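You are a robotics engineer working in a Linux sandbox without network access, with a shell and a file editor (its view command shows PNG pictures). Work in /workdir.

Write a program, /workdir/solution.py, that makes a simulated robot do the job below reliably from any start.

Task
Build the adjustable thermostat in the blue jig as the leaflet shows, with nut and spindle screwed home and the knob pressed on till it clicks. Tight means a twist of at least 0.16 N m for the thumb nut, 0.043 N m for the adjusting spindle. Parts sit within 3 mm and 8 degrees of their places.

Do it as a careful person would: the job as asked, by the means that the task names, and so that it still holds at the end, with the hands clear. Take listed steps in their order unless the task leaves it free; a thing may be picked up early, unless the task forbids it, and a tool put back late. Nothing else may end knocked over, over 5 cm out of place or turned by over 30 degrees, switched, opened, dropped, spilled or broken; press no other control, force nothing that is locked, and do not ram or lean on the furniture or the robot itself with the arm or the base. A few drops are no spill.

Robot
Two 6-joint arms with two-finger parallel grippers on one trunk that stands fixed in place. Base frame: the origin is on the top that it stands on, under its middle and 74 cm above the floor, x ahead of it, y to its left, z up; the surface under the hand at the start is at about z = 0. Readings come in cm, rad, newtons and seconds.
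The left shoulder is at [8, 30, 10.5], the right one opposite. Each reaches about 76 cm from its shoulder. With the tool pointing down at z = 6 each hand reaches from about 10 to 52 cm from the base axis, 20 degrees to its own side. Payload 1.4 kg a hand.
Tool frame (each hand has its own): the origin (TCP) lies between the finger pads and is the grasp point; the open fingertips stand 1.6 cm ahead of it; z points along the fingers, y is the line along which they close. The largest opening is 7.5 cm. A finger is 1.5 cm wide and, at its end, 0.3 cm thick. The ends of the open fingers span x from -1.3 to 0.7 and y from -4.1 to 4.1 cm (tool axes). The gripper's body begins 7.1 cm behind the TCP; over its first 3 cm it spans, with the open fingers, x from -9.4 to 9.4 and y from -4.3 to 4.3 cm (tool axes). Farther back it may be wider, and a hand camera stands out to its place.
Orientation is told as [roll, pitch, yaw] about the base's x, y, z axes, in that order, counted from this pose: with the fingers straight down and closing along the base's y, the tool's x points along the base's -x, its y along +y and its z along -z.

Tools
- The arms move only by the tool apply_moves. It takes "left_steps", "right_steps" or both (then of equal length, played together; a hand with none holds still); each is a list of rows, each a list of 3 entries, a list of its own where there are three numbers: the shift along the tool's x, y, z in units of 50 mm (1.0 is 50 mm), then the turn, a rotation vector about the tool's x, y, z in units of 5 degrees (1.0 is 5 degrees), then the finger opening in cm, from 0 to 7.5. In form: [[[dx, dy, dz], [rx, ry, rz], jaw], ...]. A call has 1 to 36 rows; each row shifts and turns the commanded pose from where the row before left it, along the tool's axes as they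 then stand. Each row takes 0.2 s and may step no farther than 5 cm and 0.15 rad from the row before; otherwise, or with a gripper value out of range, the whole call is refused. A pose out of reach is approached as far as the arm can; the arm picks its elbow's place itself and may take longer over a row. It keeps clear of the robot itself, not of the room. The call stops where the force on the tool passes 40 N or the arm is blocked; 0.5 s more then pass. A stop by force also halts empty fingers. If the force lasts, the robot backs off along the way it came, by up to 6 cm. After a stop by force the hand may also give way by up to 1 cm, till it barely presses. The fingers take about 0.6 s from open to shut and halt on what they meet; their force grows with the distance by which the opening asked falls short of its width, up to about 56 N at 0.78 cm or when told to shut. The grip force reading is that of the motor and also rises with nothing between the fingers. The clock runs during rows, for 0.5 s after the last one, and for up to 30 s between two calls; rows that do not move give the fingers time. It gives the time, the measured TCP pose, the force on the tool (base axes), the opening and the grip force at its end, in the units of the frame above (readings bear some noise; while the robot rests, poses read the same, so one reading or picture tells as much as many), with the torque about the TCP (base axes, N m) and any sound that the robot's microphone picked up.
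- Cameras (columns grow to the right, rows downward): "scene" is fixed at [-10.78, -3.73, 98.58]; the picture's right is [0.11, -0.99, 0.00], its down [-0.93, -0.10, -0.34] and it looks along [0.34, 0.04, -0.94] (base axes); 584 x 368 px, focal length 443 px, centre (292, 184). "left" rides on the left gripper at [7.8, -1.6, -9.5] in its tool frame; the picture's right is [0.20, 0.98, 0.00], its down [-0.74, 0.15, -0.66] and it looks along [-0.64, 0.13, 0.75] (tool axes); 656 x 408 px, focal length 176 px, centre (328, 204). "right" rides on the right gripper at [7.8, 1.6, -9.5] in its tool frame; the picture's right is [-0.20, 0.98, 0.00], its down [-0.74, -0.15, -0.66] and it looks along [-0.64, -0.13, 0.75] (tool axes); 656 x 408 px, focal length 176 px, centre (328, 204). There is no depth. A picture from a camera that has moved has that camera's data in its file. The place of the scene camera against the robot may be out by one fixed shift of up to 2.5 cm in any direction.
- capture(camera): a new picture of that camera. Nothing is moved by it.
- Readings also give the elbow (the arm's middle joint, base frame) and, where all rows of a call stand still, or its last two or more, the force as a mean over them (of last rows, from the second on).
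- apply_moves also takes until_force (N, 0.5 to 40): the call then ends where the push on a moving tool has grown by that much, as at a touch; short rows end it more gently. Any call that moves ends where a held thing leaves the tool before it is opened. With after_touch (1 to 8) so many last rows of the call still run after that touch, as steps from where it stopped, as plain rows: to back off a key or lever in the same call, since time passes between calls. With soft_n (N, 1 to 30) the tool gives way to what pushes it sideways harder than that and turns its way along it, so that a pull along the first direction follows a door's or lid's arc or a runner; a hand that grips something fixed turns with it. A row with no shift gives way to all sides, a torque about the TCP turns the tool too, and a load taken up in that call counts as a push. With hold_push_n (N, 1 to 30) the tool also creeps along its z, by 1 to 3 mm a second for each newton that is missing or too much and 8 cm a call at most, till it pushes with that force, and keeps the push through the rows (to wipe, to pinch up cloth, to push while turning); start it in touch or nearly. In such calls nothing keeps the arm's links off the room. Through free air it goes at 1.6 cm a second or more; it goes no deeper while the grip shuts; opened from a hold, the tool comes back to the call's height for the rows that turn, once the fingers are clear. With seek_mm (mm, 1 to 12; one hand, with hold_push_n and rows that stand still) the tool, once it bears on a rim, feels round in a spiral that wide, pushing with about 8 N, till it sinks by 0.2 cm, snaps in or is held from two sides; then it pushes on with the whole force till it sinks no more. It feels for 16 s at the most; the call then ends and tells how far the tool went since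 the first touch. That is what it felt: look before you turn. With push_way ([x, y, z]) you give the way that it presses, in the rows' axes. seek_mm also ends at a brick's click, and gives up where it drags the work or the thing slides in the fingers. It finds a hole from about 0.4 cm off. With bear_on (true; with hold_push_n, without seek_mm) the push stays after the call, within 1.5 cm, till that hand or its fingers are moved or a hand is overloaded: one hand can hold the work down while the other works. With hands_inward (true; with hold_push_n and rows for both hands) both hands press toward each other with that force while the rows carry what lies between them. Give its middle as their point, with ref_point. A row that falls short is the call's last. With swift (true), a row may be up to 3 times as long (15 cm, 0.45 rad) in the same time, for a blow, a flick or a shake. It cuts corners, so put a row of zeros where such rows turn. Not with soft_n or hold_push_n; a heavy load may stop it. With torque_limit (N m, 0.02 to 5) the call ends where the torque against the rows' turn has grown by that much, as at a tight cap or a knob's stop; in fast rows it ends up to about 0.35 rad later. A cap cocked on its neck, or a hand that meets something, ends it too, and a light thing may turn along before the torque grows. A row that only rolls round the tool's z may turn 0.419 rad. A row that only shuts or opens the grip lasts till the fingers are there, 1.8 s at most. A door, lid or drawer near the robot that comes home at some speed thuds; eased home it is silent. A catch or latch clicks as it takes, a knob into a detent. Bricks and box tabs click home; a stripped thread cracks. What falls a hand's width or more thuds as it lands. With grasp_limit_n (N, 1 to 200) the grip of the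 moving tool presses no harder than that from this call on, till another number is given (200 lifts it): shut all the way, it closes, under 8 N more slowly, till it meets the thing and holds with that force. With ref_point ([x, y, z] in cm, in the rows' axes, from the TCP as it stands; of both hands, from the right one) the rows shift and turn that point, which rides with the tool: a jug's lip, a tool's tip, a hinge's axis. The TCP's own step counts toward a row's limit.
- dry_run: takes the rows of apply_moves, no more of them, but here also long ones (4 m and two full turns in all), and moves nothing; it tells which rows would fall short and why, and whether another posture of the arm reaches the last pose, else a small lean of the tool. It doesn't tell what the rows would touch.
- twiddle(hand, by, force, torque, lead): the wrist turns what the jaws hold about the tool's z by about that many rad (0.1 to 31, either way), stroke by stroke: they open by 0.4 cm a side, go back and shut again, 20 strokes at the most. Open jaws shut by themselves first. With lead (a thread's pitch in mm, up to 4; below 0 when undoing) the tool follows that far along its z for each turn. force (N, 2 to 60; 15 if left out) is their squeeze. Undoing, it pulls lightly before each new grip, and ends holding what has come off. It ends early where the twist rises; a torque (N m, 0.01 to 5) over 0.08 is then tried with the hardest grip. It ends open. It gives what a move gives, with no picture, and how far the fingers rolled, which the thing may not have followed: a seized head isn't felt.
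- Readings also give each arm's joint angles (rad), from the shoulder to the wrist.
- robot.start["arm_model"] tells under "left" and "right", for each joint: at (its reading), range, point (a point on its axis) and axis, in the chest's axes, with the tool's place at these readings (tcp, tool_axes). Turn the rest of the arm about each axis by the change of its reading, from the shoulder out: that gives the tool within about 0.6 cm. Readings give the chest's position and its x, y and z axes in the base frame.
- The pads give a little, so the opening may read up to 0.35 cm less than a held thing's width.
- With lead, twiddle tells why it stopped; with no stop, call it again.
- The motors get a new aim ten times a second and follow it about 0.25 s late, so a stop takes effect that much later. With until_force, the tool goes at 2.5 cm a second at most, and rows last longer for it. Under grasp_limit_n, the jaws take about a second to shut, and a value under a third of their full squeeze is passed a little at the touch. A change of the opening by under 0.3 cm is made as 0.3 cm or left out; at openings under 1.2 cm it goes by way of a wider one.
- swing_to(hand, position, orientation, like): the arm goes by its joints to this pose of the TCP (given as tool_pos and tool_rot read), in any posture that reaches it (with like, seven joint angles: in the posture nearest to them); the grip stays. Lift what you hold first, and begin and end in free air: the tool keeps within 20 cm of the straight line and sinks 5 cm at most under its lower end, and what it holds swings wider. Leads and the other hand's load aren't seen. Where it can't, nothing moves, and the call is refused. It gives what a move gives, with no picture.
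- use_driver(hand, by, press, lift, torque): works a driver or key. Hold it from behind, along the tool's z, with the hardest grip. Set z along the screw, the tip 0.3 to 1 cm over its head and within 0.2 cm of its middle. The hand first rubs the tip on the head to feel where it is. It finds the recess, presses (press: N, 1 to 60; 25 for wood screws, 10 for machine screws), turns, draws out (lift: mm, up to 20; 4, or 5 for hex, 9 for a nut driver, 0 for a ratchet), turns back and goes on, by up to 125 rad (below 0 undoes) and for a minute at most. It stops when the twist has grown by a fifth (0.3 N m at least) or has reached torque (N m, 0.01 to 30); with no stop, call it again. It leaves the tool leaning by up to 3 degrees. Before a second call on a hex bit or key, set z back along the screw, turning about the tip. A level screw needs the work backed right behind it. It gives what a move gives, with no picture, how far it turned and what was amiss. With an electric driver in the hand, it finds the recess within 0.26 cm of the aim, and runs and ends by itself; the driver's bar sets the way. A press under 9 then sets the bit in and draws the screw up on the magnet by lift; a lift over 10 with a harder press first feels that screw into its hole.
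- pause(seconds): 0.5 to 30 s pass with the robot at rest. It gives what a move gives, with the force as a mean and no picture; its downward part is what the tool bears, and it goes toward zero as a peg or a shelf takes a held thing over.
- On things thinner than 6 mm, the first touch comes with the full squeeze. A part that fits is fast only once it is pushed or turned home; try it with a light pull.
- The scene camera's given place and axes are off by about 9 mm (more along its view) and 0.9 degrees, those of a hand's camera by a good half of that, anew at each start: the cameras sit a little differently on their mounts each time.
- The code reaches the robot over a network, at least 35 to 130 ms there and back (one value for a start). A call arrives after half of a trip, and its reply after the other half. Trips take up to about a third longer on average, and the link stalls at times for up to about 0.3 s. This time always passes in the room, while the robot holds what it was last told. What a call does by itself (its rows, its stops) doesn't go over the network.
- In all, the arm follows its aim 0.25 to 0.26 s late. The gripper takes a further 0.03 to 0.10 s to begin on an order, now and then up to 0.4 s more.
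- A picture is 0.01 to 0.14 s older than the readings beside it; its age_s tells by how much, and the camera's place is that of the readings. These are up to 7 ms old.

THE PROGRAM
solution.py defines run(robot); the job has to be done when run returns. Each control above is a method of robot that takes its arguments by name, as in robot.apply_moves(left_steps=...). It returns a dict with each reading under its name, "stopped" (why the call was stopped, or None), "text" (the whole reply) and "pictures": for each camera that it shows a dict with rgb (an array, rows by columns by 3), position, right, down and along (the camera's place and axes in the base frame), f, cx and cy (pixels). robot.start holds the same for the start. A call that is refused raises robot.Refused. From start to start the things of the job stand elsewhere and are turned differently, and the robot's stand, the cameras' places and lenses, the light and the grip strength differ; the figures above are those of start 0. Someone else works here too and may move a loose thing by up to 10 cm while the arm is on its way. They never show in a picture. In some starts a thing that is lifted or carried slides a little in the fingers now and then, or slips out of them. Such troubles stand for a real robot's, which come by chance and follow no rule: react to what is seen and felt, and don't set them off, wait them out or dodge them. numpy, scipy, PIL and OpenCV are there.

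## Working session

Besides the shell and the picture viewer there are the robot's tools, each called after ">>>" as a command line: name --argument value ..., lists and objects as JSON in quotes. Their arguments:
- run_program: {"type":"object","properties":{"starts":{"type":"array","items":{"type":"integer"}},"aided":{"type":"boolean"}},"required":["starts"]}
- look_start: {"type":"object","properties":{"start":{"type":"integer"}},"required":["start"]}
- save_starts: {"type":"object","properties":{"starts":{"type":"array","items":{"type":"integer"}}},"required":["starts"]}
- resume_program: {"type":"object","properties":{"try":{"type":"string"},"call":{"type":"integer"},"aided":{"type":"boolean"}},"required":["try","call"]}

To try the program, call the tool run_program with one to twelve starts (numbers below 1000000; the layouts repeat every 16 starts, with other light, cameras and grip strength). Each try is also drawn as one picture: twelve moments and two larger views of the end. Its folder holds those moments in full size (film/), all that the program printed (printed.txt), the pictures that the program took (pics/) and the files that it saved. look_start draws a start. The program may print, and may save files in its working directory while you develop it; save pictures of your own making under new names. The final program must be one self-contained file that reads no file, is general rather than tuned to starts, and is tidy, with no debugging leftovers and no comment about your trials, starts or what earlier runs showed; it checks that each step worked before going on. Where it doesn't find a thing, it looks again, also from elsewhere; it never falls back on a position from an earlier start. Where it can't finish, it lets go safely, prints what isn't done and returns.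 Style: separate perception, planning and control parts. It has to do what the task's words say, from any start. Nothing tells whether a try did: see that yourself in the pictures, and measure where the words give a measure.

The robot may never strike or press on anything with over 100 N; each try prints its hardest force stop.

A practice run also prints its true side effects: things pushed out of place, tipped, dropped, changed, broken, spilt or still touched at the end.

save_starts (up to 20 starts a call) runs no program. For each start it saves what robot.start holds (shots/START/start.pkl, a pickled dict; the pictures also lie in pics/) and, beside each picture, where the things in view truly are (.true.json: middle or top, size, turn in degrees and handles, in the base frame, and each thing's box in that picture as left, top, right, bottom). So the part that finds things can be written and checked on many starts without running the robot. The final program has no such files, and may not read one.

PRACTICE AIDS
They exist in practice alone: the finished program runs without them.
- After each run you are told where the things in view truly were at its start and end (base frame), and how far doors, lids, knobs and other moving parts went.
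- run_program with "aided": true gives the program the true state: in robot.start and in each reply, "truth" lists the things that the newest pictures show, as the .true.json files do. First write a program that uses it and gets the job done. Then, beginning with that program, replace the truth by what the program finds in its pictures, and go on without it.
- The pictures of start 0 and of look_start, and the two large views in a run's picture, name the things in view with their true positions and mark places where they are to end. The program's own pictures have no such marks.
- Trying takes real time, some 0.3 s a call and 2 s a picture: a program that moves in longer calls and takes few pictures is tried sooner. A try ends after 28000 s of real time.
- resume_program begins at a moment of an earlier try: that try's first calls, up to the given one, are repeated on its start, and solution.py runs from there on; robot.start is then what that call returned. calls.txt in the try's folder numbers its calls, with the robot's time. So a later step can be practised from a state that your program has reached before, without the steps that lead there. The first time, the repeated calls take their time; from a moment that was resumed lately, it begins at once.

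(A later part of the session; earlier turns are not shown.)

```bash
cd /workdir && cat src/i_job.py
```

```text
from h_plan import *
# =============================================================================
# Planning: the job, step by step
# =============================================================================

# Each part goes over or into the mouth of a guide.  Heights count from the bracket's foot: that of the
# part's seat, that at which it is let go, and that at which it is clear of everything.
Step = collections.namedtuple("Step", "name guide mouth seat release clear")
STUD, SLEEVE, SHAFT = (STUD_X, 0, STUD_TOP), (0, 0, 2.08), (0, 0, 4.68)
STEPS = (Step("bracket", "jig", (0, 0, 2.19), 0.0, 0.0, 0.3),
         Step("bimetal", "bracket", STUD, 0.5, 0.9, 4.2),
         Step("pin", "bimetal", (CUP_X, 0, CUP_TOP), 0.65, 0.75, 2.8),
         Step("tube", "bracket", STUD, 0.62, 1.4, 4.2),
         Step("spacer", "tube", SLEEVE, 0.62, 1.5, 4.2),
         Step("copper", "tube", SLEEVE, 1.24, 1.6, 4.2),
         Step("spacer", "tube", SLEEVE, 1.36, 1.85, 4.2),
         Step("brass", "tube", SLEEVE, 1.98, 2.28, 4.2),
         Step("spacer", "tube", SLEEVE, 2.1, 2.28, 4.2),
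         Step("bridge", "bracket", STUD, 2.75, 2.9, 4.2),
         Step("washer", "bracket", STUD, 2.94, 3.4, 4.2),
         Step("nut", "bracket", STUD, 3.58, 3.7, 4.2),
         Step("spindle", "bridge", (BUSH_X, 0, BUSH_TOP), 3.0, 3.05, 4.3),
         Step("ring", "spindle", SHAFT, 5.45, 6.05, 7.2),
         Step("knob", "spindle", SHAFT, 5.87, 6.7, 7.2))

# A thread's pitch, the height of its part when home, that of the fingertips over the part's foot, the grip,
# and the twist in N m to be read.  The grip slips before the thread can strip.
Thread = collections.namedtuple("Thread", "pitch home bite grip twist")
THREADS = {"nut": Thread(0.08, 3.1, 0.5, 40.0, 0.25), "spindle": Thread(0.1, 2.48, 2.22, 26.0, 0.08)}
HOLD_DOWN = 6.0      # keeps the bracket in its pocket against the twist

OVERVIEWS = np.array([(0.45, -0.44, 1.33, 1.39, np.pi / 2, 1.72), (0.18, -0.37, 1.89, 1.42, np.pi / 2, 0.63),
                      (0.14, -0.53, 1.92, 1.39, np.pi / 2, -1.0), (-0.5, -0.44, 1.5, 1.39, np.pi / 2, 0.0)])
GRIP_FORCE = 20.0
ROUGH = np.array([0.12, 0.12, 0.15, 0.03, 0.03, 0.03])
GRIPPING = np.array([0.06, 0.03, 0.05, 0.015, 0.025, 0.025])


class Job:
    def __init__(self, robot):
        self.scene = Scene(robot)
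        self.rig, self.belief, self.planner = self.scene.rig, self.scene.belief, Planner(self.scene)
        self.stack = []

    # ---- getting about ----

    def go(self, arm, posture):
        for _ in range(3):
            route = self.planner.route(arm, posture)
            with contextlib.suppress(Balk):
                if route:
                    return arm.glide(route)
        raise Setback(f"there is no clear way for the {arm.side} arm")

    def park(self, arm):
        if np.abs(arm.q - PARKED).max() > 0.1:
            self.go(arm, PARKED)

    def go_over(self, arm, hand, heights):
        """Takes the hand to the first of these heights over the pose that is in easy reach."""
        postures, margins = arm.posture(np.array([raised(hand, height) for height in heights]))
        self.go(arm, postures[np.argmax(np.minimum(margins, 0.06))])

    def go_and_see(self, arm, sights, distances, elevations, **wishes):
        """Takes the arm's camera to where it sees these points, if it can."""
        for _ in range(2):
            route = self.planner.viewpoint(arm, sights, distances, elevations, **wishes)
            with contextlib.suppress(Balk):
                if route:
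                    arm.glide(route)
                    return True
        return False

    def rise(self, arm, height):
        """Lifts the hand straight up, at first in fine steps."""
        start = arm.hand.world
        for lift in (0.35, 0.8):
            arm.settle(arm.hand, raised(start, lift), np.array([0.06, 0.06, 0.2, 0.03, 0.03, 0.03]), 2)
        postures, margins = arm.posture(np.array([raised(start, lift) for lift in np.linspace(0.8, height, 6)]))
        arm.glide([arm.q + postures[max(0, (margins > 0.04).sum() - 1)] - postures[0]], pace=1.0)

    def servo(self, arm, frame, goal, tolerance, watchers, tries=4):
        """Moves and looks in turn till the frame is seen to be at the goal."""
        for _ in range(tries):
            arm.settle(frame, goal(), tolerance)
            self.scene.look(*watchers)
            if (np.abs(miss_of(frame, goal())) < 1.4 * tolerance).all():
                return True
        return False

    # ---- getting to know the table ----

    def set_up(self):
        for arm in self.rig.arms:
            arm.relax()
            arm.glide([arm.q - 0.35 * np.eye(6)[1], PARKED])
            for gap in (MAX_GAP, 3.0, 0.0):
                arm.open(gap)
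                self.scene.fit_fingers(arm)
        views = []
        for swing in (0.0, -0.2, 0.15):
            for arm in self.rig.arms:
                for posture in OVERVIEWS:
                    arm.glide([posture + swing * np.eye(6)[0]])
                    views.append(self.scene.keep_view(arm))
                arm.glide([PARKED])
            if self.scene.find_scenery(views):
                return
        raise Setback("the jig, the board and the rack are not to be seen")

    def open_table(self):
        """The cells in which a part may lie within reach."""
        feet = [arm.foot for arm in self.rig.arms]
        in_reach = np.any([around(foot.place, 54.0) for foot in feet], axis=0)
        standing = footprint([*feet, self.scene.trunk, *self.scene.leaflets])
        return in_reach & (CELLS[..., 0] > -3) & (CELLS[..., 0] < FAR_EDGE) & ~standing

    def survey(self, area, sharpness, distances):
        """Takes stills till they show the area with so many pixels to the cm, as far as the arms get."""
        stills, points, lacking = [], at_level(CELLS, 1.0), area.copy()
        (left, right), across, few = self.rig.arms, CELLS[..., 1], min(10 / CELL ** 2, 0.2 * area.sum())
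        for arm, share in ((left, across > -4), (right, across < 12), (left, across > -12)):
            while (lacking & share).any():
                crowd = cv2.GaussianBlur(np.float32(lacking & share), (0, 0), 5 / CELL) * (lacking & share)
                middle = CELLS[np.unravel_index(crowd.argmax(), crowd.shape)]
                sights = points[lacking & around(middle, 12.0)]
                if len(sights) <= few:
                    break
                share = share & ~around(middle, 6.0)
                self.park(self.rig.other(arm))
                if self.go_and_see(arm, sights[::len(sights) // 40 + 1], distances, (0.9, 1.4)):
                    stills.append(self.scene.still(arm))
                    lacking &= stills[-1].sample(points)[1] < sharpness
        return stills

    def find_parts(self, names, area, attitudes):
        """Looks for these parts in the area, and more closely where it is in doubt."""
        for arm in self.rig.arms:
            self.park(arm)
        known = self.scene.to_strangers
        self.scene.to_strangers = known * ~area
        stills = self.survey(area, 6.0, (18, 27))
        self.scene.to_strangers = known
        for tries_left in (2, 1, 0):
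            results = [(name, *self.scene.identify(stills, name, attitudes(name), area))
                       for name in sorted(names, key=BY_SIZE.index)]
            if not self.stack and len(names) > 1:
                self.scene.note_strangers(stills)
            names = [name for name, _, doubts in results if doubts and tries_left]
            for name, part, doubts in results if tries_left else ():
                for where in doubts:
                    stills += self.survey(around(carry(where, SHAPES[name].middle), 2.0), 8.0, (13, 18))
            for _, part, doubts in results:
                if part and doubts and tries_left:
                    self.scene.parts.remove(part)

    def take_stock(self):
        area = self.open_table() & around(self.scene.fixtures["jig"].place - (0, 8, 0), 40.0)
        self.find_parts([step.name for step in STEPS], area, lambda name: ["lying" if name == "spindle" else "upright"])

    def loose(self, name):
        return next((part for part in self.scene.parts if part.name == name and part not in self.stack), None)

    def search(self, name, last_seen):
        """Finds a part that has gone astray: first where it was last, then all over the table."""
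        count = len(self.scene.parts)
        for radius in (13.0, 100.0):
            self.find_parts([name], self.open_table() & around(last_seen, radius), attitudes_of)
            if len(self.scene.parts) > count:
                return self.scene.parts[-1]
        raise Setback(f"the {name} is nowhere to be seen")

    # ---- places in the thermostat ----

    def guide(self, step):
        return next(thing for thing in (self.scene.fixtures["jig"], *self.stack) if thing.name == step.guide)

    @property
    def foot(self):
        """The pose of the bracket, or of its place in the jig."""
        return self.stack[0].world if self.stack else self.scene.fixtures["jig"].world @ pose(JIG_FLOOR * UP)

    def mouth(self, step):
        """Where the guide's mouth is, in the bracket's axes."""
        return carry(inverse(self.foot) @ self.guide(step).world, step.mouth)

    def on_guide(self, step, height, aligned=False):
        """The pose of the step's part at this height; `aligned` turns it like the square tube."""
        yaw = wrap(yaw_of(inverse(self.foot) @ self.guide(step).world), np.pi / 2) if step.guide == "tube" else 0.0
        return self.foot @ pose((*self.mouth(step)[:2], height), yaw * aligned)

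    def height_of(self, part):
        return carry(inverse(self.foot), part.place)[2]

    # ---- handling ----

    def pick(self, part, way):
        arm, tip = way.arm, Frame(pose(TIP * UP), way.arm.hand)
        self.park(self.rig.other(arm))
        arm.open(way.width + SPARE_GAP)
        self.go_over(arm, part.world @ way.hold, (4.0, 3.0, 2.0))
        self.belief.widen(part, spread((0.1, 0.1, 0), 0), np.eye(3))
        if self.scene.shown(self.scene.look(arm), part) < 0.45:
            raise Setback(f"the {part.name} is not where it was")
        for height, tolerance in ((1.6, ROUGH), (0.7, ROUGH * [1, 0.5, 1, 1, 1, 1]), (0.0, GRIPPING)):
            self.servo(arm, tip, lambda: raised(part.world @ way.hold @ tip.local, height), tolerance, [arm], 3)
        arm.shut(GRIP_FORCE)
        if abs(arm.gap - way.width + 0.1) > 0.3:
            raise Setback(f"the fingers missed the {part.name}")
        self.take(arm, part, way.hold)
        self.scene.look(arm)
        self.rise(arm, 3.0)

    def take(self, arm, part, hold):
        """Notes that the part is in the hand, which has squared it up between the pads."""
        twist = twist_between(hold, inverse(part.world) @ arm.hand.world) * [1, 0, 1, 1, 1, 0]
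        part.parent, part.local, arm.load = arm.hand, inverse(hold @ pose(twist[:3], twist[3:])), part
        self.belief.reset(part, spread((0.08, 0.02, 0.06), (0.03, 0.03, 0.015)), arm.hand.world[:3, :3])

    def check_load(self, arm, watchers):
        """Measures anew how the load sits in the fingers."""
        self.belief.widen(arm.load, spread((0.1, 0.01, 0.1), (0.02, 0.05, 0.01)), arm.hand.world[:3, :3])
        if self.scene.shown(self.scene.look(*watchers), arm.load) < 0.3 or arm.gap < 0.1:
            raise Setback(f"the {arm.load.name} is not in the fingers as it was")

    def set_down(self, arm, goal):
        """Lays the load on the table."""
        part = arm.load
        self.go_over(arm, goal @ inverse(part.local), (3.0, 2.0))
        self.check_load(arm, [arm])
        for height in (0.8, 0.05):
            self.servo(arm, part, lambda: raised(goal, height), ROUGH * [2, 2, 0.6, 1.5, 1.5, 3], [arm], 2)
        self.let_go(arm, raised(part.world, goal[2, 3] - part.place[2]), 0.15)
        self.rise(arm, 3.0 + part.shape.box[1, 2] / 2)
        self.scene.look(arm)

    def let_go(self, arm, where, doubt, parent=None):
        arm.open(arm.gap + 0.7)
        self.scene.rest(arm.load, where, doubt, doubt, parent)
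        self.belief.widen(arm.load, spread((0, 0, 0.05), (0.02, 0.02, 0)))
        arm.load = None

    def watch(self, arm, sights, hands):
        """Brings the other hand's camera to where it sees these points from the side, while the arm works."""
        other, along = self.rig.other(arm), unit((arm.camera.place - sights.mean(0)) * [1, 1, 0])
        watching = self.go_and_see(other, sights, (10, 22), (0.15, 0.9), company=hands,
                                   merit=lambda towards: -0.8 * (towards @ along) ** 2 - 0.4 * towards[:, 2])
        return [arm, other] if watching else [arm]

    def loosen(self, part):
        """Allows for what a touch may have shifted."""
        self.belief.widen(part, spread(0.02, 0.01))
        for thing in self.stack:
            play = 0.03 if thing.name == "tube" else 0.005
            self.belief.widen(thing, spread((0.015, 0.015, 0.004), (0.006, 0.004, play * (thing.name not in ROUND))))

    def thread_on(self, arm, step, spin):
        """Brings the load over the guide and down along it; gives the arms that watch."""
        part, entry = arm.load, self.mouth(step)[2]

        def goal(height, aligned=True):
            return self.on_guide(step, height, aligned) @ spin

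        def hand_at(height):
            return goal(height) @ inverse(part.local)
        self.go_over(arm, hand_at(step.clear), (2.5, 1.8, 1.2))
        rim = carry(self.on_guide(step, entry), [(0.5 * np.cos(a), 0.5 * np.sin(a), z) for a in QUARTERS for z in (-0.3, 0.3)])
        sights = np.vstack([rim, carry(goal(entry + 0.2), part.shape.edges[::len(part.shape.edges) // 12, :3])])
        watchers = self.watch(arm, sights, [hand_at(entry + 0.2), hand_at(step.release)])
        self.check_load(arm, watchers)
        yaw = 0.1 if part.name in ROUND else {"bracket": 0.007, "bridge": 0.012}.get(part.name, 0.025)
        fine, loose = np.array([0.025, 0.025, 0.08, 0.03, 0.03, yaw]), np.array([0.06, 0.06, 0.1, 0.04, 0.04, 1.5 * yaw])
        for height in np.arange(step.clear + 0.4, entry + 0.5, -0.9):
            self.servo(arm, part, lambda: goal(height), loose, watchers, 2)
        rest = entry - 0.3 - step.release
        heights = np.linspace(entry - 0.3, step.release, int(rest / 0.9 + 1.8)) if rest > 0.15 else [step.release]
        for _ in range(4):
            self.servo(arm, part, lambda: goal(entry + 0.18), fine, watchers, 6)
            for height in heights:
                tolerance = np.r_[fine[:2] * (1.4 if height > entry - 0.5 else 2.4), loose[2:]]
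                arm.settle(part, goal(height, height > step.release), tolerance, 4)
                self.loosen(part)
                self.scene.look(*watchers)
                if self.height_of(part) > max(height + 0.2, entry - 0.12):
                    break
            else:
                return watchers
            self.check_load(arm, watchers)
        raise Setback(f"the {part.name} does not go onto the {step.guide}")

    def press_home(self, arm, step, spin, watchers):
        """Pushes the knob on, harder and harder till it clicks."""
        part = arm.load
        arm.shut(200.0)
        for force in (3, 6, 9, 12, 15, 18, 21, 24, 27, 30):
            hand = self.on_guide(step, self.height_of(part) - 0.05) @ spin @ inverse(part.local)
            heard = arm.push(part.place, force, arm.posture(hand)[0])
            self.loosen(part)
            self.scene.look(*watchers)
            if "click" in heard:
                return arm.relax()
        arm.relax()
        raise Setback(f"the {part.name} does not click")

    def wind(self, arm, thread, commands, idle, stride):
        """Turns the grip along the commands, till the twist has twice been well over the idle readings."""
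        taut, row = 0, 1
        while row < len(commands) and taut < 2:
            rows = commands[row:row + stride]
            twist, row = arm.trace(rows), row + stride
            rise = twist - np.median(idle) if idle else 0.0
            taut = taut + 1 if rise > thread.twist else 0
            if rise > 0.5 * thread.twist:
                stride = 1
            else:
                idle.append(twist)
        return taut == 2

    def screw_home(self, part, step):
        thread, width = THREADS[part.name], CONTACTS[part.name][0][3]

        def hand(lift=0.0):
            return self.on_guide(step, self.height_of(part) + thread.bite + TIP + lift) @ pose(rotation=TOOL_DOWN)
        arm, turns = self.planner.stroke(hand())
        tip, top, idle = Frame(pose(TIP * UP), arm.hand), part.shape.box[1, 2] - thread.bite, []
        self.park(self.rig.other(arm))
        arm.open(width + 1.2)
        self.go_over(arm, hand() @ turns[0], top + np.array([2.0, 1.5, 1.0]))
        for lift in np.arange(top + 0.5, 0.5, -1.0):
            self.servo(arm, tip, lambda: hand(lift) @ turns[0] @ tip.local, ROUGH, [arm], 2)
        for _ in range(20):
            self.servo(arm, tip, lambda: hand() @ turns[0] @ tip.local, GRIPPING * [1, 1.3, 2, 1.7, 1, 4], [arm])
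            to_go = self.height_of(part) - thread.home
            arm.shut(thread.grip)
            sinks = np.linspace(0, 0.6 * thread.pitch, len(turns))
            postures = arm.posture(np.array([hand(-sink) @ turned for sink, turned in zip(sinks, turns)]))[0]
            commands = arm.led(postures) + arm.yielding(postures, part.place, HOLD_DOWN)
            tight = self.wind(arm, thread, commands, idle, 2 if to_go < 0.16 else 4 if to_go < 0.3 else 8)
            arm.trace([arm.q - SAG])
            arm.open(width + 1.2)
            self.scene.rest(part, self.on_guide(step, thread.home + max(to_go - 0.4 * thread.pitch, -0.05)), 0.03, 0, self.stack[0])
            self.belief.widen(part, spread((0, 0, 0.1), (0.02, 0.02, 0)))
            self.loosen(part)
            self.scene.look(arm)
            if tight and self.height_of(part) < thread.home + 0.2:
                return self.rise(arm, top + 1.5)
            row = np.abs(postures[:, 5] - arm.q[5]).argmin()
            arm.trace(arm.led(arm.posture(hand(0.1) @ turns[max(row, 1)::-1])[0]))
            arm.relax()
            self.scene.look(arm)
        raise Setback(f"the {part.name} does not come tight")

    # ---- the steps ----

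    def fit_part(self, part, step):
        """Takes the part to its seat, by way of the table if one grip will not do."""
        rise = step.clear + 1.0 - step.release
        way = self.planner.transfer(part, part.world, self.on_guide(step, step.release), rise)
        if not way:
            way = self.planner.relay(part, self.on_guide(step, step.release), rise)
            if not way:
                raise Setback(f"no grip takes the {part.name} to its seat")
            self.pick(part, way)
            self.set_down(way.arm, way.goal)
            return
        arm, spin = way.arm, inverse(self.on_guide(step, step.release)) @ way.goal
        self.pick(part, way)
        watchers = self.thread_on(arm, step, spin)
        if step.name == "knob":
            self.press_home(arm, step, spin, watchers)
        self.let_go(arm, self.on_guide(step, step.seat) @ spin, 0.04, self.stack[0] if self.stack else self.scene.fixtures["jig"])
        self.rise(arm, step.clear + 1.5 - step.release)
        fit = self.scene.look(*watchers)
        self.stack.append(part)
        return fit

    def recover(self, part):
        """Frees the hands after a setback, and finds out where the part is now."""
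        for arm in self.rig.arms:
            if arm.load and arm.gap > 0.15:
                self.rise(arm, 4.5)
                spot = next(self.planner.free_spots(part, "upright", part.place))
                self.set_down(arm, pose((*spot[:2, 3], 0), yaw_of(part.world)))
            elif arm.hand.place[2] < 14:
                arm.load = None
                arm.open(arm.gap + 0.7)
                self.rise(arm, 4.5)
            arm.load = None
        self.scene.parts.remove(part)
        return self.search(part.name, part.place)

    def carry_out(self, step):
        part, count = self.loose(step.name) or self.search(step.name, self.foot[:3, 3]), len(self.stack)
        for _ in range(5):
            try:
                self.fit_part(part, step)
            except Setback as setback:
                print(f"Trying the {step.name} again: {setback}.")
                part = self.recover(part)
            if len(self.stack) > count:
                return self.screw_home(part, step) if step.name in THREADS else None
        raise Setback(f"the {step.name} could not be fitted")

    def withdraw(self):
        for arm in self.rig.arms:
            with contextlib.suppress(Setback):
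                self.park(arm)


def run(robot):
    job, steps = Job(robot), list(STEPS)
    try:
        job.set_up()
        job.take_stock()
        while steps:
            job.carry_out(steps[0])
            steps.pop(0)
        print("The thermostat is built.")
    except Setback as setback:
        print(f"Stopped, as {setback}. Not done: {', '.join(step.name for step in steps)}.")
    job.withdraw()
```

```bash
cd /workdir && cat src/a_geometry.py src/b_models.py
```

```text
"""Builds the adjustable thermostat in the blue jig.

Lengths are in cm, angles in rad, forces in N.  The file has four parts:
geometry (poses and solid models), perception (finding and measuring things in
pictures), control (moving the soft arms exactly) and planning (what to do).
"""
import collections
import contextlib
import copy
import functools
import itertools

import cv2
import numpy as np
from scipy.spatial import cKDTree
from scipy.spatial.transform import Rotation
from scipy.special import ndtr

# =============================================================================
# Geometry: poses
# =============================================================================

UP = np.array([0.0, 0.0, 1.0])
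TOOL_DOWN = np.diag([-1.0, 1.0, -1.0])


def unit(v):
    v = np.asarray(v, float)
    return v / np.maximum(np.linalg.norm(v, axis=-1, keepdims=True), 1e-12)


def turn(vector):
    """Rotation matrix of a rotation vector."""
    return cv2.Rodrigues(np.asarray(vector, float))[0]


def turn_of(matrix):
    """Rotation vector of a rotation matrix."""
    return Rotation.from_matrix(matrix).as_rotvec()


def pose(place=(0, 0, 0), rotation=None):
    """4x4 pose from a place and a rotation matrix, rotation vector or yaw."""
    result = np.eye(4)
    result[:3, 3] = place
    if rotation is not None:
        rotation = np.asarray(rotation, float)
        if rotation.ndim == 0:
            rotation = rotation * UP
        result[:3, :3] = rotation if rotation.ndim == 2 else turn(rotation)
    return result


def inverse(t):
    return pose(-t[:3, :3].T @ t[:3, 3], t[:3, :3].T)


def carry(t, points):
    return np.asarray(points, float) @ t[:3, :3].T + t[:3, 3]


def twist_between(a, b):
    """Shift and turn, in the axes of a, that lead from pose a to pose b."""
    step = inverse(a) @ b
    return np.r_[step[:3, 3], turn_of(step[:3, :3])]


def twist_rates(t):
    """The twist of a frame that rides at this pose on another, for each unit of the other's twist."""
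    rates = np.eye(6)
    rates[:3, 3:] = np.cross(np.eye(3), t[:3, 3]).T
    return np.kron(np.eye(2), t[:3, :3].T) @ rates


def yaw_of(t):
    return np.arctan2(t[1, 0], t[0, 0])


def tilt_of(t):
    return np.arccos(np.clip(t[2, 2], -1, 1))


def wrap(angle, period=2 * np.pi):
    return (angle + period / 2) % period - period / 2


# =============================================================================
# Geometry: solid models
# =============================================================================

class Prism:
    """A convex piece along z, with holes that reach down from its top."""
    SIDES = 16

    def __init__(self, low, high, paint=None, holes=(), corners=None, centre=None, radii=None):
        self.low, self.high, self.paint, self.holes = low, high, paint, holes
        self.corners = None if corners is None else np.array(corners, float)
        self.centre = None if centre is None else np.array(centre, float)
        self.radii = radii

    def slope(self):
        return (self.radii[0] - self.radii[1]) / (self.high - self.low)

    def planes(self, as_hole=False):
        """Rows (normal, offset) with normal . p <= offset inside."""
        rows = [[0, 0, 1, self.high], [0, 0, -1, -self.low]]
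        if self.corners is not None:
            for a, b in zip(self.corners, np.roll(self.corners, -1, 0)):
                normal = unit([b[1] - a[1], a[0] - b[0]])
                rows.append([*normal, 0, normal @ a])
            return np.array(rows)
        shrink = 1.0 if as_hole else np.cos(np.pi / self.SIDES)
        for angle in np.arange(self.SIDES) * 2 * np.pi / self.SIDES:
            normal = np.array([np.cos(angle), np.sin(angle)])
            slope = self.slope() * shrink
            rows.append([*normal, slope, normal @ self.centre + self.radii[0] * shrink + slope * self.low])
        return np.array(rows)

    def edges(self, step, as_hole=False):
        """Rows (point, tangent, normal of one face, normal of the other)."""
        rows = []
        side = -1.0 if as_hole else 1.0

        def shares(length):
            count = max(2, int(length / step + 0.637))
            return (np.arange(count) + 0.5) / count

        def add(points, tangent, first, second):
            rows.append(np.hstack(np.broadcast_arrays(points, tangent, first, second)))

        for level, (z, cap) in enumerate(((self.low, -UP), (self.high, UP))):
            if self.corners is None:
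                angle = 2 * np.pi * shares(2 * np.pi * self.radii[level])
                out = np.c_[np.cos(angle), np.sin(angle), 0 * angle]
                add(np.r_[self.centre, z] + self.radii[level] * out, np.cross(UP, out), cap,
                    side * unit(out + self.slope() * UP))
                continue
            for a, b in zip(self.corners, np.roll(self.corners, -1, 0)):
                along = np.r_[b - a, 0]
                add(np.r_[a, z] + shares(np.linalg.norm(along))[:, None] * along, unit(along), cap,
                    side * np.cross(unit(along), UP))
        if self.corners is not None:
            normals = side * self.planes()[2:, :3]
            height = self.high - self.low
            for i, corner in enumerate(self.corners):
                add(np.r_[corner, self.low] + shares(height)[:, None] * height * UP, UP, normals[i], normals[i - 1])
        return np.vstack(rows)

    def outline(self, eye, step):
        """Points, tangents and normals on the two lines where a round side turns away from the eye."""
        count = max(1, int((self.high - self.low) / step + 0.637))
        share = (np.arange(count) + 0.5) / count
        z = self.low + share * (self.high - self.low)
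        radius = self.radii[0] + share * (self.radii[1] - self.radii[0])
        towards = eye[:2] - self.centre
        cosine = (radius[0] - self.slope() * (eye[2] - z[0])) / max(np.linalg.norm(towards), 1e-6)
        if abs(cosine) >= 1:
            return np.zeros((0, 9))
        rows = []
        for angle in np.arctan2(towards[1], towards[0]) + np.array([1, -1]) * np.arccos(cosine):
            out = np.array([np.cos(angle), np.sin(angle), 0])
            points = np.r_[self.centre, 0] + radius[:, None] * out + z[:, None] * UP
            rows.append(np.hstack(np.broadcast_arrays(points, unit(UP - self.slope() * out),
                                                      unit(out + self.slope() * UP))))
        return np.vstack(rows)


class Hull:
    """A convex piece given by its corners and its faces (lists of corner numbers)."""
    holes, radii = (), None

    def __init__(self, corners, faces, paint=None):
        self.corners, self.faces, self.paint = np.array(corners, float), faces, paint

    def planes(self):
        rows = []
        for face in self.faces:
            points = self.corners[list(face)]
            normal = np.linalg.svd(points - points.mean(0))[2][2]
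            normal *= np.sign(normal @ (points.mean(0) - self.corners.mean(0)))
            rows.append([*normal, (points @ normal).min()])
        return np.array(rows)

    def edges(self, step):
        rows, normals = [], self.planes()[:, :3]
        for i, j in itertools.combinations(range(len(self.faces)), 2):
            shared = sorted(set(self.faces[i]) & set(self.faces[j]))
            if len(shared) == 2:
                a, b = self.corners[shared]
                count = max(2, int(np.linalg.norm(b - a) / step + 0.637))
                points = a + ((np.arange(count) + 0.5) / count)[:, None] * (b - a)
                rows.append(np.hstack(np.broadcast_arrays(points, unit(b - a), normals[i], normals[j])))
        return np.vstack(rows)


def block(x0, x1, y0, y1, low, high, paint=None, holes=()):
    return Prism(low, high, paint, holes, corners=[(x0, y0), (x1, y0), (x1, y1), (x0, y1)])


def square(x, y, half, low, high, paint=None, holes=()):
    return block(x - half, x + half, y - half, y + half, low, high, paint, holes)


def disc(x, y, radius, low, high, paint=None, holes=(), top=None):
    return Prism(low, high, paint, holes, centre=(x, y), radii=(radius, radius if top is None else top))


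def taper(x0, x1, half0, half1, low, high, paint=None):
    return Prism(low, high, paint, corners=[(x0, -half0), (x1, -half1), (x1, half1), (x0, half0)])


def ray_span(planes, eye, rays):
    """Where rays from the eye enter and leave a convex piece, in ray lengths."""
    speed = rays @ planes[:, :3].T
    speed[np.abs(speed) < 1e-9] = 1e-9
    at = (planes[:, 3] - planes[:, :3] @ eye) / speed
    return np.where(speed < 0, at, -np.inf).max(1), np.where(speed > 0, at, np.inf).min(1)


class Shape:
    """A rigid thing made of convex pieces: gives its edges and what rays hit."""

    def __init__(self, pieces, step=0.08):
        self.pieces, self.step = pieces, step
        self.planes = [piece.planes() for piece in pieces]
        self.hole_planes = [[hole.planes(True) for hole in piece.holes] for piece in pieces]
        for holes in itertools.chain(*self.hole_planes):
            holes[:2, 3] += 1e-3
        rows, self.balls = [], []
        for piece in pieces:
            own = piece.edges(step)
            middle = (own[:, :3].min(0) + own[:, :3].max(0)) / 2
            self.balls.append((middle, np.linalg.norm(own[:, :3] - middle, axis=1).max() + step))
            rows.append(np.vstack([own] + [hole.edges(step, True) for hole in piece.holes]))
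        self.edges = np.vstack(rows)
        self.edges = self.edges[self._real_edges(self.edges)]
        self.box = np.array([self.edges[:, :3].min(0), self.edges[:, :3].max(0)])
        self.middle = self.box.mean(0)
        self.radius = np.linalg.norm(self.edges[:, :3] - self.middle, axis=1).max()

    def contains(self, points, margin=0.0):
        def within(planes, slack):
            return (points @ planes[:, :3].T <= planes[:, 3] + slack).all(1)
        result = np.zeros(len(points), bool)
        for planes, holes in zip(self.planes, self.hole_planes):
            inside = within(planes, margin)
            for hole in holes:
                inside &= ~within(hole, -margin)
            result |= inside
        return result

    def _real_edges(self, rows):
        """Drops the edges along which two pieces join flush."""
        point, first, second = rows[:, :3], rows[:, 6:9], rows[:, 9:12]
        beside_first = self.contains(point + 0.04 * first - 0.04 * second)
        beside_second = self.contains(point - 0.04 * first + 0.04 * second)
        beyond = self.contains(point + 0.04 * first + 0.04 * second)
        return ~(beside_first ^ beside_second) | (beyond & ~(beside_first & beside_second))

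    def cast(self, eye, rays):
        """Distance along each unit ray to the first hit (inf: none), and the piece hit."""
        nearest, which = np.full(len(rays), np.inf), np.full(len(rays), -1)
        for number, (middle, radius) in enumerate(self.balls):
            towards = middle - eye
            near = np.flatnonzero((rays @ towards) ** 2 > towards @ towards - radius ** 2)
            if not len(near):
                continue
            enter, leave = ray_span(self.planes[number], eye, rays[near])
            for hole in self.hole_planes[number]:
                hole_in, hole_out = ray_span(hole, eye, rays[near])
                enter = np.where((hole_in <= enter) & (enter < hole_out), hole_out, enter)
            hit = (enter < leave) & (enter > 0) & (enter < nearest[near])
            nearest[near[hit]], which[near[hit]] = enter[hit], number
        return nearest, which

    def contour(self, eye):
        """Edge samples that face the eye: rows (point, tangent, outward normal), and whether
        each lies on the outline (True) or on a crease between two visible faces."""
        towards = eye - self.edges[:, :3]
        first = (towards * self.edges[:, 6:9]).sum(1) > 0
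        second = (towards * self.edges[:, 9:12]).sum(1) > 0
        shown = first | second
        hidden_face = np.where(first[:, None], self.edges[:, 9:12], self.edges[:, 6:9])
        sides = [piece.outline(eye, self.step) for piece in self.pieces if piece.radii is not None]
        rows = np.vstack([np.c_[self.edges[:, :6], hidden_face][shown]] + sides)
        return rows, np.r_[(first ^ second)[shown], np.ones(len(rows) - shown.sum(), bool)]

    def distance(self, points, within):
        """A lower bound of each point's distance from the solid; holes count as filled."""
        result = np.full(len(points), float(within))
        for planes, (middle, radius) in zip(self.planes, self.balls):
            near = np.flatnonzero(((points - middle) ** 2).sum(1) < (radius + within) ** 2)
            if len(near):
                lengths = np.linalg.norm(planes[:, :3], axis=1)
                result[near] = np.minimum(result[near], ((points[near] @ planes[:, :3].T - planes[:, 3]) / lengths).max(1))
        return result
from a_geometry import *
# =============================================================================
# Geometry: the kit and the hand
# =============================================================================
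# The fixtures' x runs to the robot's right, their y away from it.  A part's z
# is its axis in the finished thermostat, and its x points from stud to post.

PLATE = 0.12          # thickness of the three blades
SPACER = 0.62         # height of a ceramic spacer
JIG_FLOOR = 1.9       # height of the pocket's floor
STUD_X, STUD_TOP, PAD_TOP, POST_TOP = -2.1, 4.2, 0.5, 2.76
CUP_X, CUP_TOP, BUSH_X, BUSH_TOP = 4.1, 0.7, 2.8, 0.7
BOARD_TOP, PEG_SEAT, RAIL_TOP, RACK_FLOOR = 1.6, 2.4, 1.4, 0.48
BOARD_PEGS = ((-4.4, -6.0), (0.0, -6.0), (4.4, -6.0), (-4.4, -1.2), (4.4, -1.2))
SPINDLE_HOLE = (4.4, 3.6)
TIP, TIP_NEAR, TIP_FAR = 1.6, 0.74, -0.5      # the finger's end, in the tool frame


def screws(x, y, z):
    return [disc(side * x, y, 0.345, z, z + 0.04, "screw") for side in (1, -1)]


def peg(x, y, seat, spigot):
    return [disc(x, y, seat, BOARD_TOP, PEG_SEAT, "green"), disc(x, y, spigot, PEG_SEAT, 2.66, "green")]


def blade(paint, hole, arm, tail=None):
    """Only the top face of a blade shows clearly in pictures, so the model is thinner than the blade."""
    low = PLATE - 0.03
    pieces = [square(0, 0, 0.9, low, PLATE, paint, [square(0, 0, hole, low, PLATE)]), taper(0.9, *arm, low, PLATE, paint)]
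    return pieces + ([taper(-3.0, -0.9, tail, tail, low, PLATE, paint)] if tail else [])


def annulus(paint, radius, bore, height):
    return [disc(0, 0, radius, 0, height, paint, [disc(0, 0, bore, 0, height)])]


def finger(side):
    """One finger; y counts from its pad.  Sections are (z, near x, far x, inner y, outer y)."""
    sections = ((TIP, TIP_NEAR, TIP_FAR, 0.0, 0.217), (-1.3, 0.905, -2.83, 0.04, 0.63),
                (-5.47, 0.955, -6.47, 0.29, 2.32), (-6.1, 0.95, -8.0, 0.36, 2.38))
    rings = [[(near, side * inner, z), (far, side * inner, z), (far, side * outer, z), (near, side * outer, z)]
             for z, near, far, inner, outer in sections]
    faces = [(0, 1, 2, 3), (4, 5, 6, 7), (0, 1, 5, 4), (1, 2, 6, 5), (2, 3, 7, 6), (3, 0, 4, 7)]
    return Shape([Hull(a + b, faces, "hand") for a, b in zip(rings, rings[1:])], 0.15)


SHAPES = {name: Shape(pieces, step) for name, step, pieces in (
    ("jig", 0.12, [block(-6.3, 6.3, -2.6, 2.6, 0, 2.19, "blue", [block(-3.765, 3.765, -1.16, 1.16, JIG_FLOOR, 2.19)]),
                   disc(-4.3, -1.9, 0.49, 2.19, 2.21, "white"), *screws(5.41, 0, 2.19)]),
    ("board", 0.15, [block(-6.6, 6.6, -8.2, 8.2, 0, BOARD_TOP, "green",
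                           [square(-4.4, 3.6, 0.475, 0.6, BOARD_TOP), disc(*SPINDLE_HOLE, 0.345, 0.6, BOARD_TOP),
                            disc(0, -1.1, 0.26, 0.9, BOARD_TOP)]),
                     *(piece for place in BOARD_PEGS[:3] for piece in peg(*place, 0.845, 0.565)),
                     *peg(*BOARD_PEGS[3], 0.5, 0.23), *peg(*BOARD_PEGS[4], 0.7, 0.25), *screws(5.6, 7.22, BOARD_TOP)]),
    ("rack", 0.15, [block(-4.4, 4.4, -8.8, 8.8, 0, RACK_FLOOR, "green"), *screws(3.6, 0, RACK_FLOOR),
                    *(block(x - 0.2, x + 0.2, -8.6, 8.6, RACK_FLOOR, RAIL_TOP - 0.02, "green") for x in (-1.5, 1.5))]),
    ("bracket", 0.08, [block(-3.7, 3.7, -1.1, 1.1, 0, 0.29, "steel"), block(-3.2, 0.58, -1.0, 1.0, 0.29, PAD_TOP, "steel"),
                       square(STUD_X, 0, 0.245, PAD_TOP, 2.9, "steel"), disc(STUD_X, 0, 0.25, 2.9, 4.02, "steel"),
                       disc(STUD_X, 0, 0.25, 4.02, STUD_TOP - 0.03, "steel", top=0.15),
                       block(2.96, 3.65, -0.6, 0.6, 0.29, POST_TOP, "steel"), disc(3.3, 0, 0.2, POST_TOP, 3.29, "steel"),
                       disc(3.3, 0, 0.2, 3.29, 3.44, "steel", top=0.11)]),
    ("bimetal", 0.08, blade("zinc", 0.3, (4.6, 0.65, 0.55))
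     + [disc(CUP_X, 0, 0.4, PLATE, CUP_TOP, "zinc", [disc(CUP_X, 0, 0.28, 0.2, CUP_TOP)])]),
    ("copper", 0.08, blade("copper", 0.473, (3.5, 0.455, 0.352), 0.325) + [disc(3.1, 0, 0.2, PLATE, 0.39, "steel")]),
    ("brass", 0.08, blade("brass", 0.473, (4.4, 0.455, 0.26), 0.405)),
    ("bridge", 0.08, [block(-1.0, 6.0, -0.9, 0.9, 0, 0.19, "steel",
                            [square(0, 0, 0.3, 0, 0.19), disc(5.4, 0, 0.25, 0, 0.19), disc(BUSH_X, 0, 0.33, 0, 0.19)]),
                      disc(BUSH_X, 0, 0.65, 0.19, BUSH_TOP, "brass", [disc(BUSH_X, 0, 0.41, 0.19, BUSH_TOP)])]),
    ("spacer", 0.08, annulus("white", 1.105, 0.665, SPACER)),
    ("washer", 0.06, annulus("steel", 0.705, 0.32, 0.17)),
    ("ring", 0.08, annulus("red", 1.21, 0.39, 0.42)),
    ("nut", 0.08, annulus("brass", 1.2, 0.33, 1.2)),
    ("pin", 0.05, [disc(0, 0, 0.198, 0, 1.27, "white")]),
    ("tube", 0.06, [square(0, 0, 0.425, 0, 2.08, "white", [square(0, 0, 0.286, 0, 2.08)])]),
    ("knob", 0.08, [disc(0, 0, 1.28, 0, 1.4, "black"), disc(0, 0, 1.28, 1.4, 1.7, "black", top=1.06)]),
    ("spindle", 0.08, [disc(0, 0, 0.28, 0, 1.0, "steel"), disc(0, 0, 0.5, 1.0, 2.0, "steel"),
                       disc(0, 0, 0.9, 2.0, 3.0, "steel"), disc(0, 0, 0.3, 3.0, 4.5, "steel"),
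                       disc(0, 0, 0.3, 4.5, 4.68, "steel", top=0.15)]),
    ("palm", 2.0, [block(-9.6, 1.0, -6.3, 6.3, -7.6, -6.1, "hand"), block(-9.4, 0.4, -4.7, 4.7, -10.2, -7.6, "hand"),
                   disc(-4.5, 0, 3.3, -20.0, -10.2, "hand")]),
    ("stalk", 1.5, [block(6.9, 9.9, -3.0, 3.0, -12.0, -8.8, "hand"), block(-1.0, 6.9, -2.0, 2.0, -16.0, -10.5, "hand")]),
    ("leaflet", 3.0, [Hull([(x, y, z) for x in (-21.5, 21.5) for y, z in ((0, 0), (13.0, 27.0), (20.0, 0))],
                           [(0, 1, 2), (3, 4, 5), (0, 1, 4, 3), (1, 2, 5, 4), (2, 0, 3, 5)], "white")]),
    ("link", 3.0, [disc(0, 0, 4.2, -3.0, 30.0, "hand")]),
    ("foot", 3.0, [block(-5.0, 6.0, -5.5, 5.5, 0, 14.0, "hand")]),
    ("trunk", 3.0, [disc(0, 0, 5.0, 0, 4.5, "hand"), disc(0, 0, 4.0, 4.5, 60.0, "hand")]),
)}
FINGERS = (finger(1), finger(-1))
ATTITUDES = {"upright": (0, 0, 0), "lying": (0, np.pi / 2, 0), "flipped": (np.pi, 0, 0)}
ROUND = ("spacer", "washer", "ring", "nut", "pin", "knob", "spindle")
```

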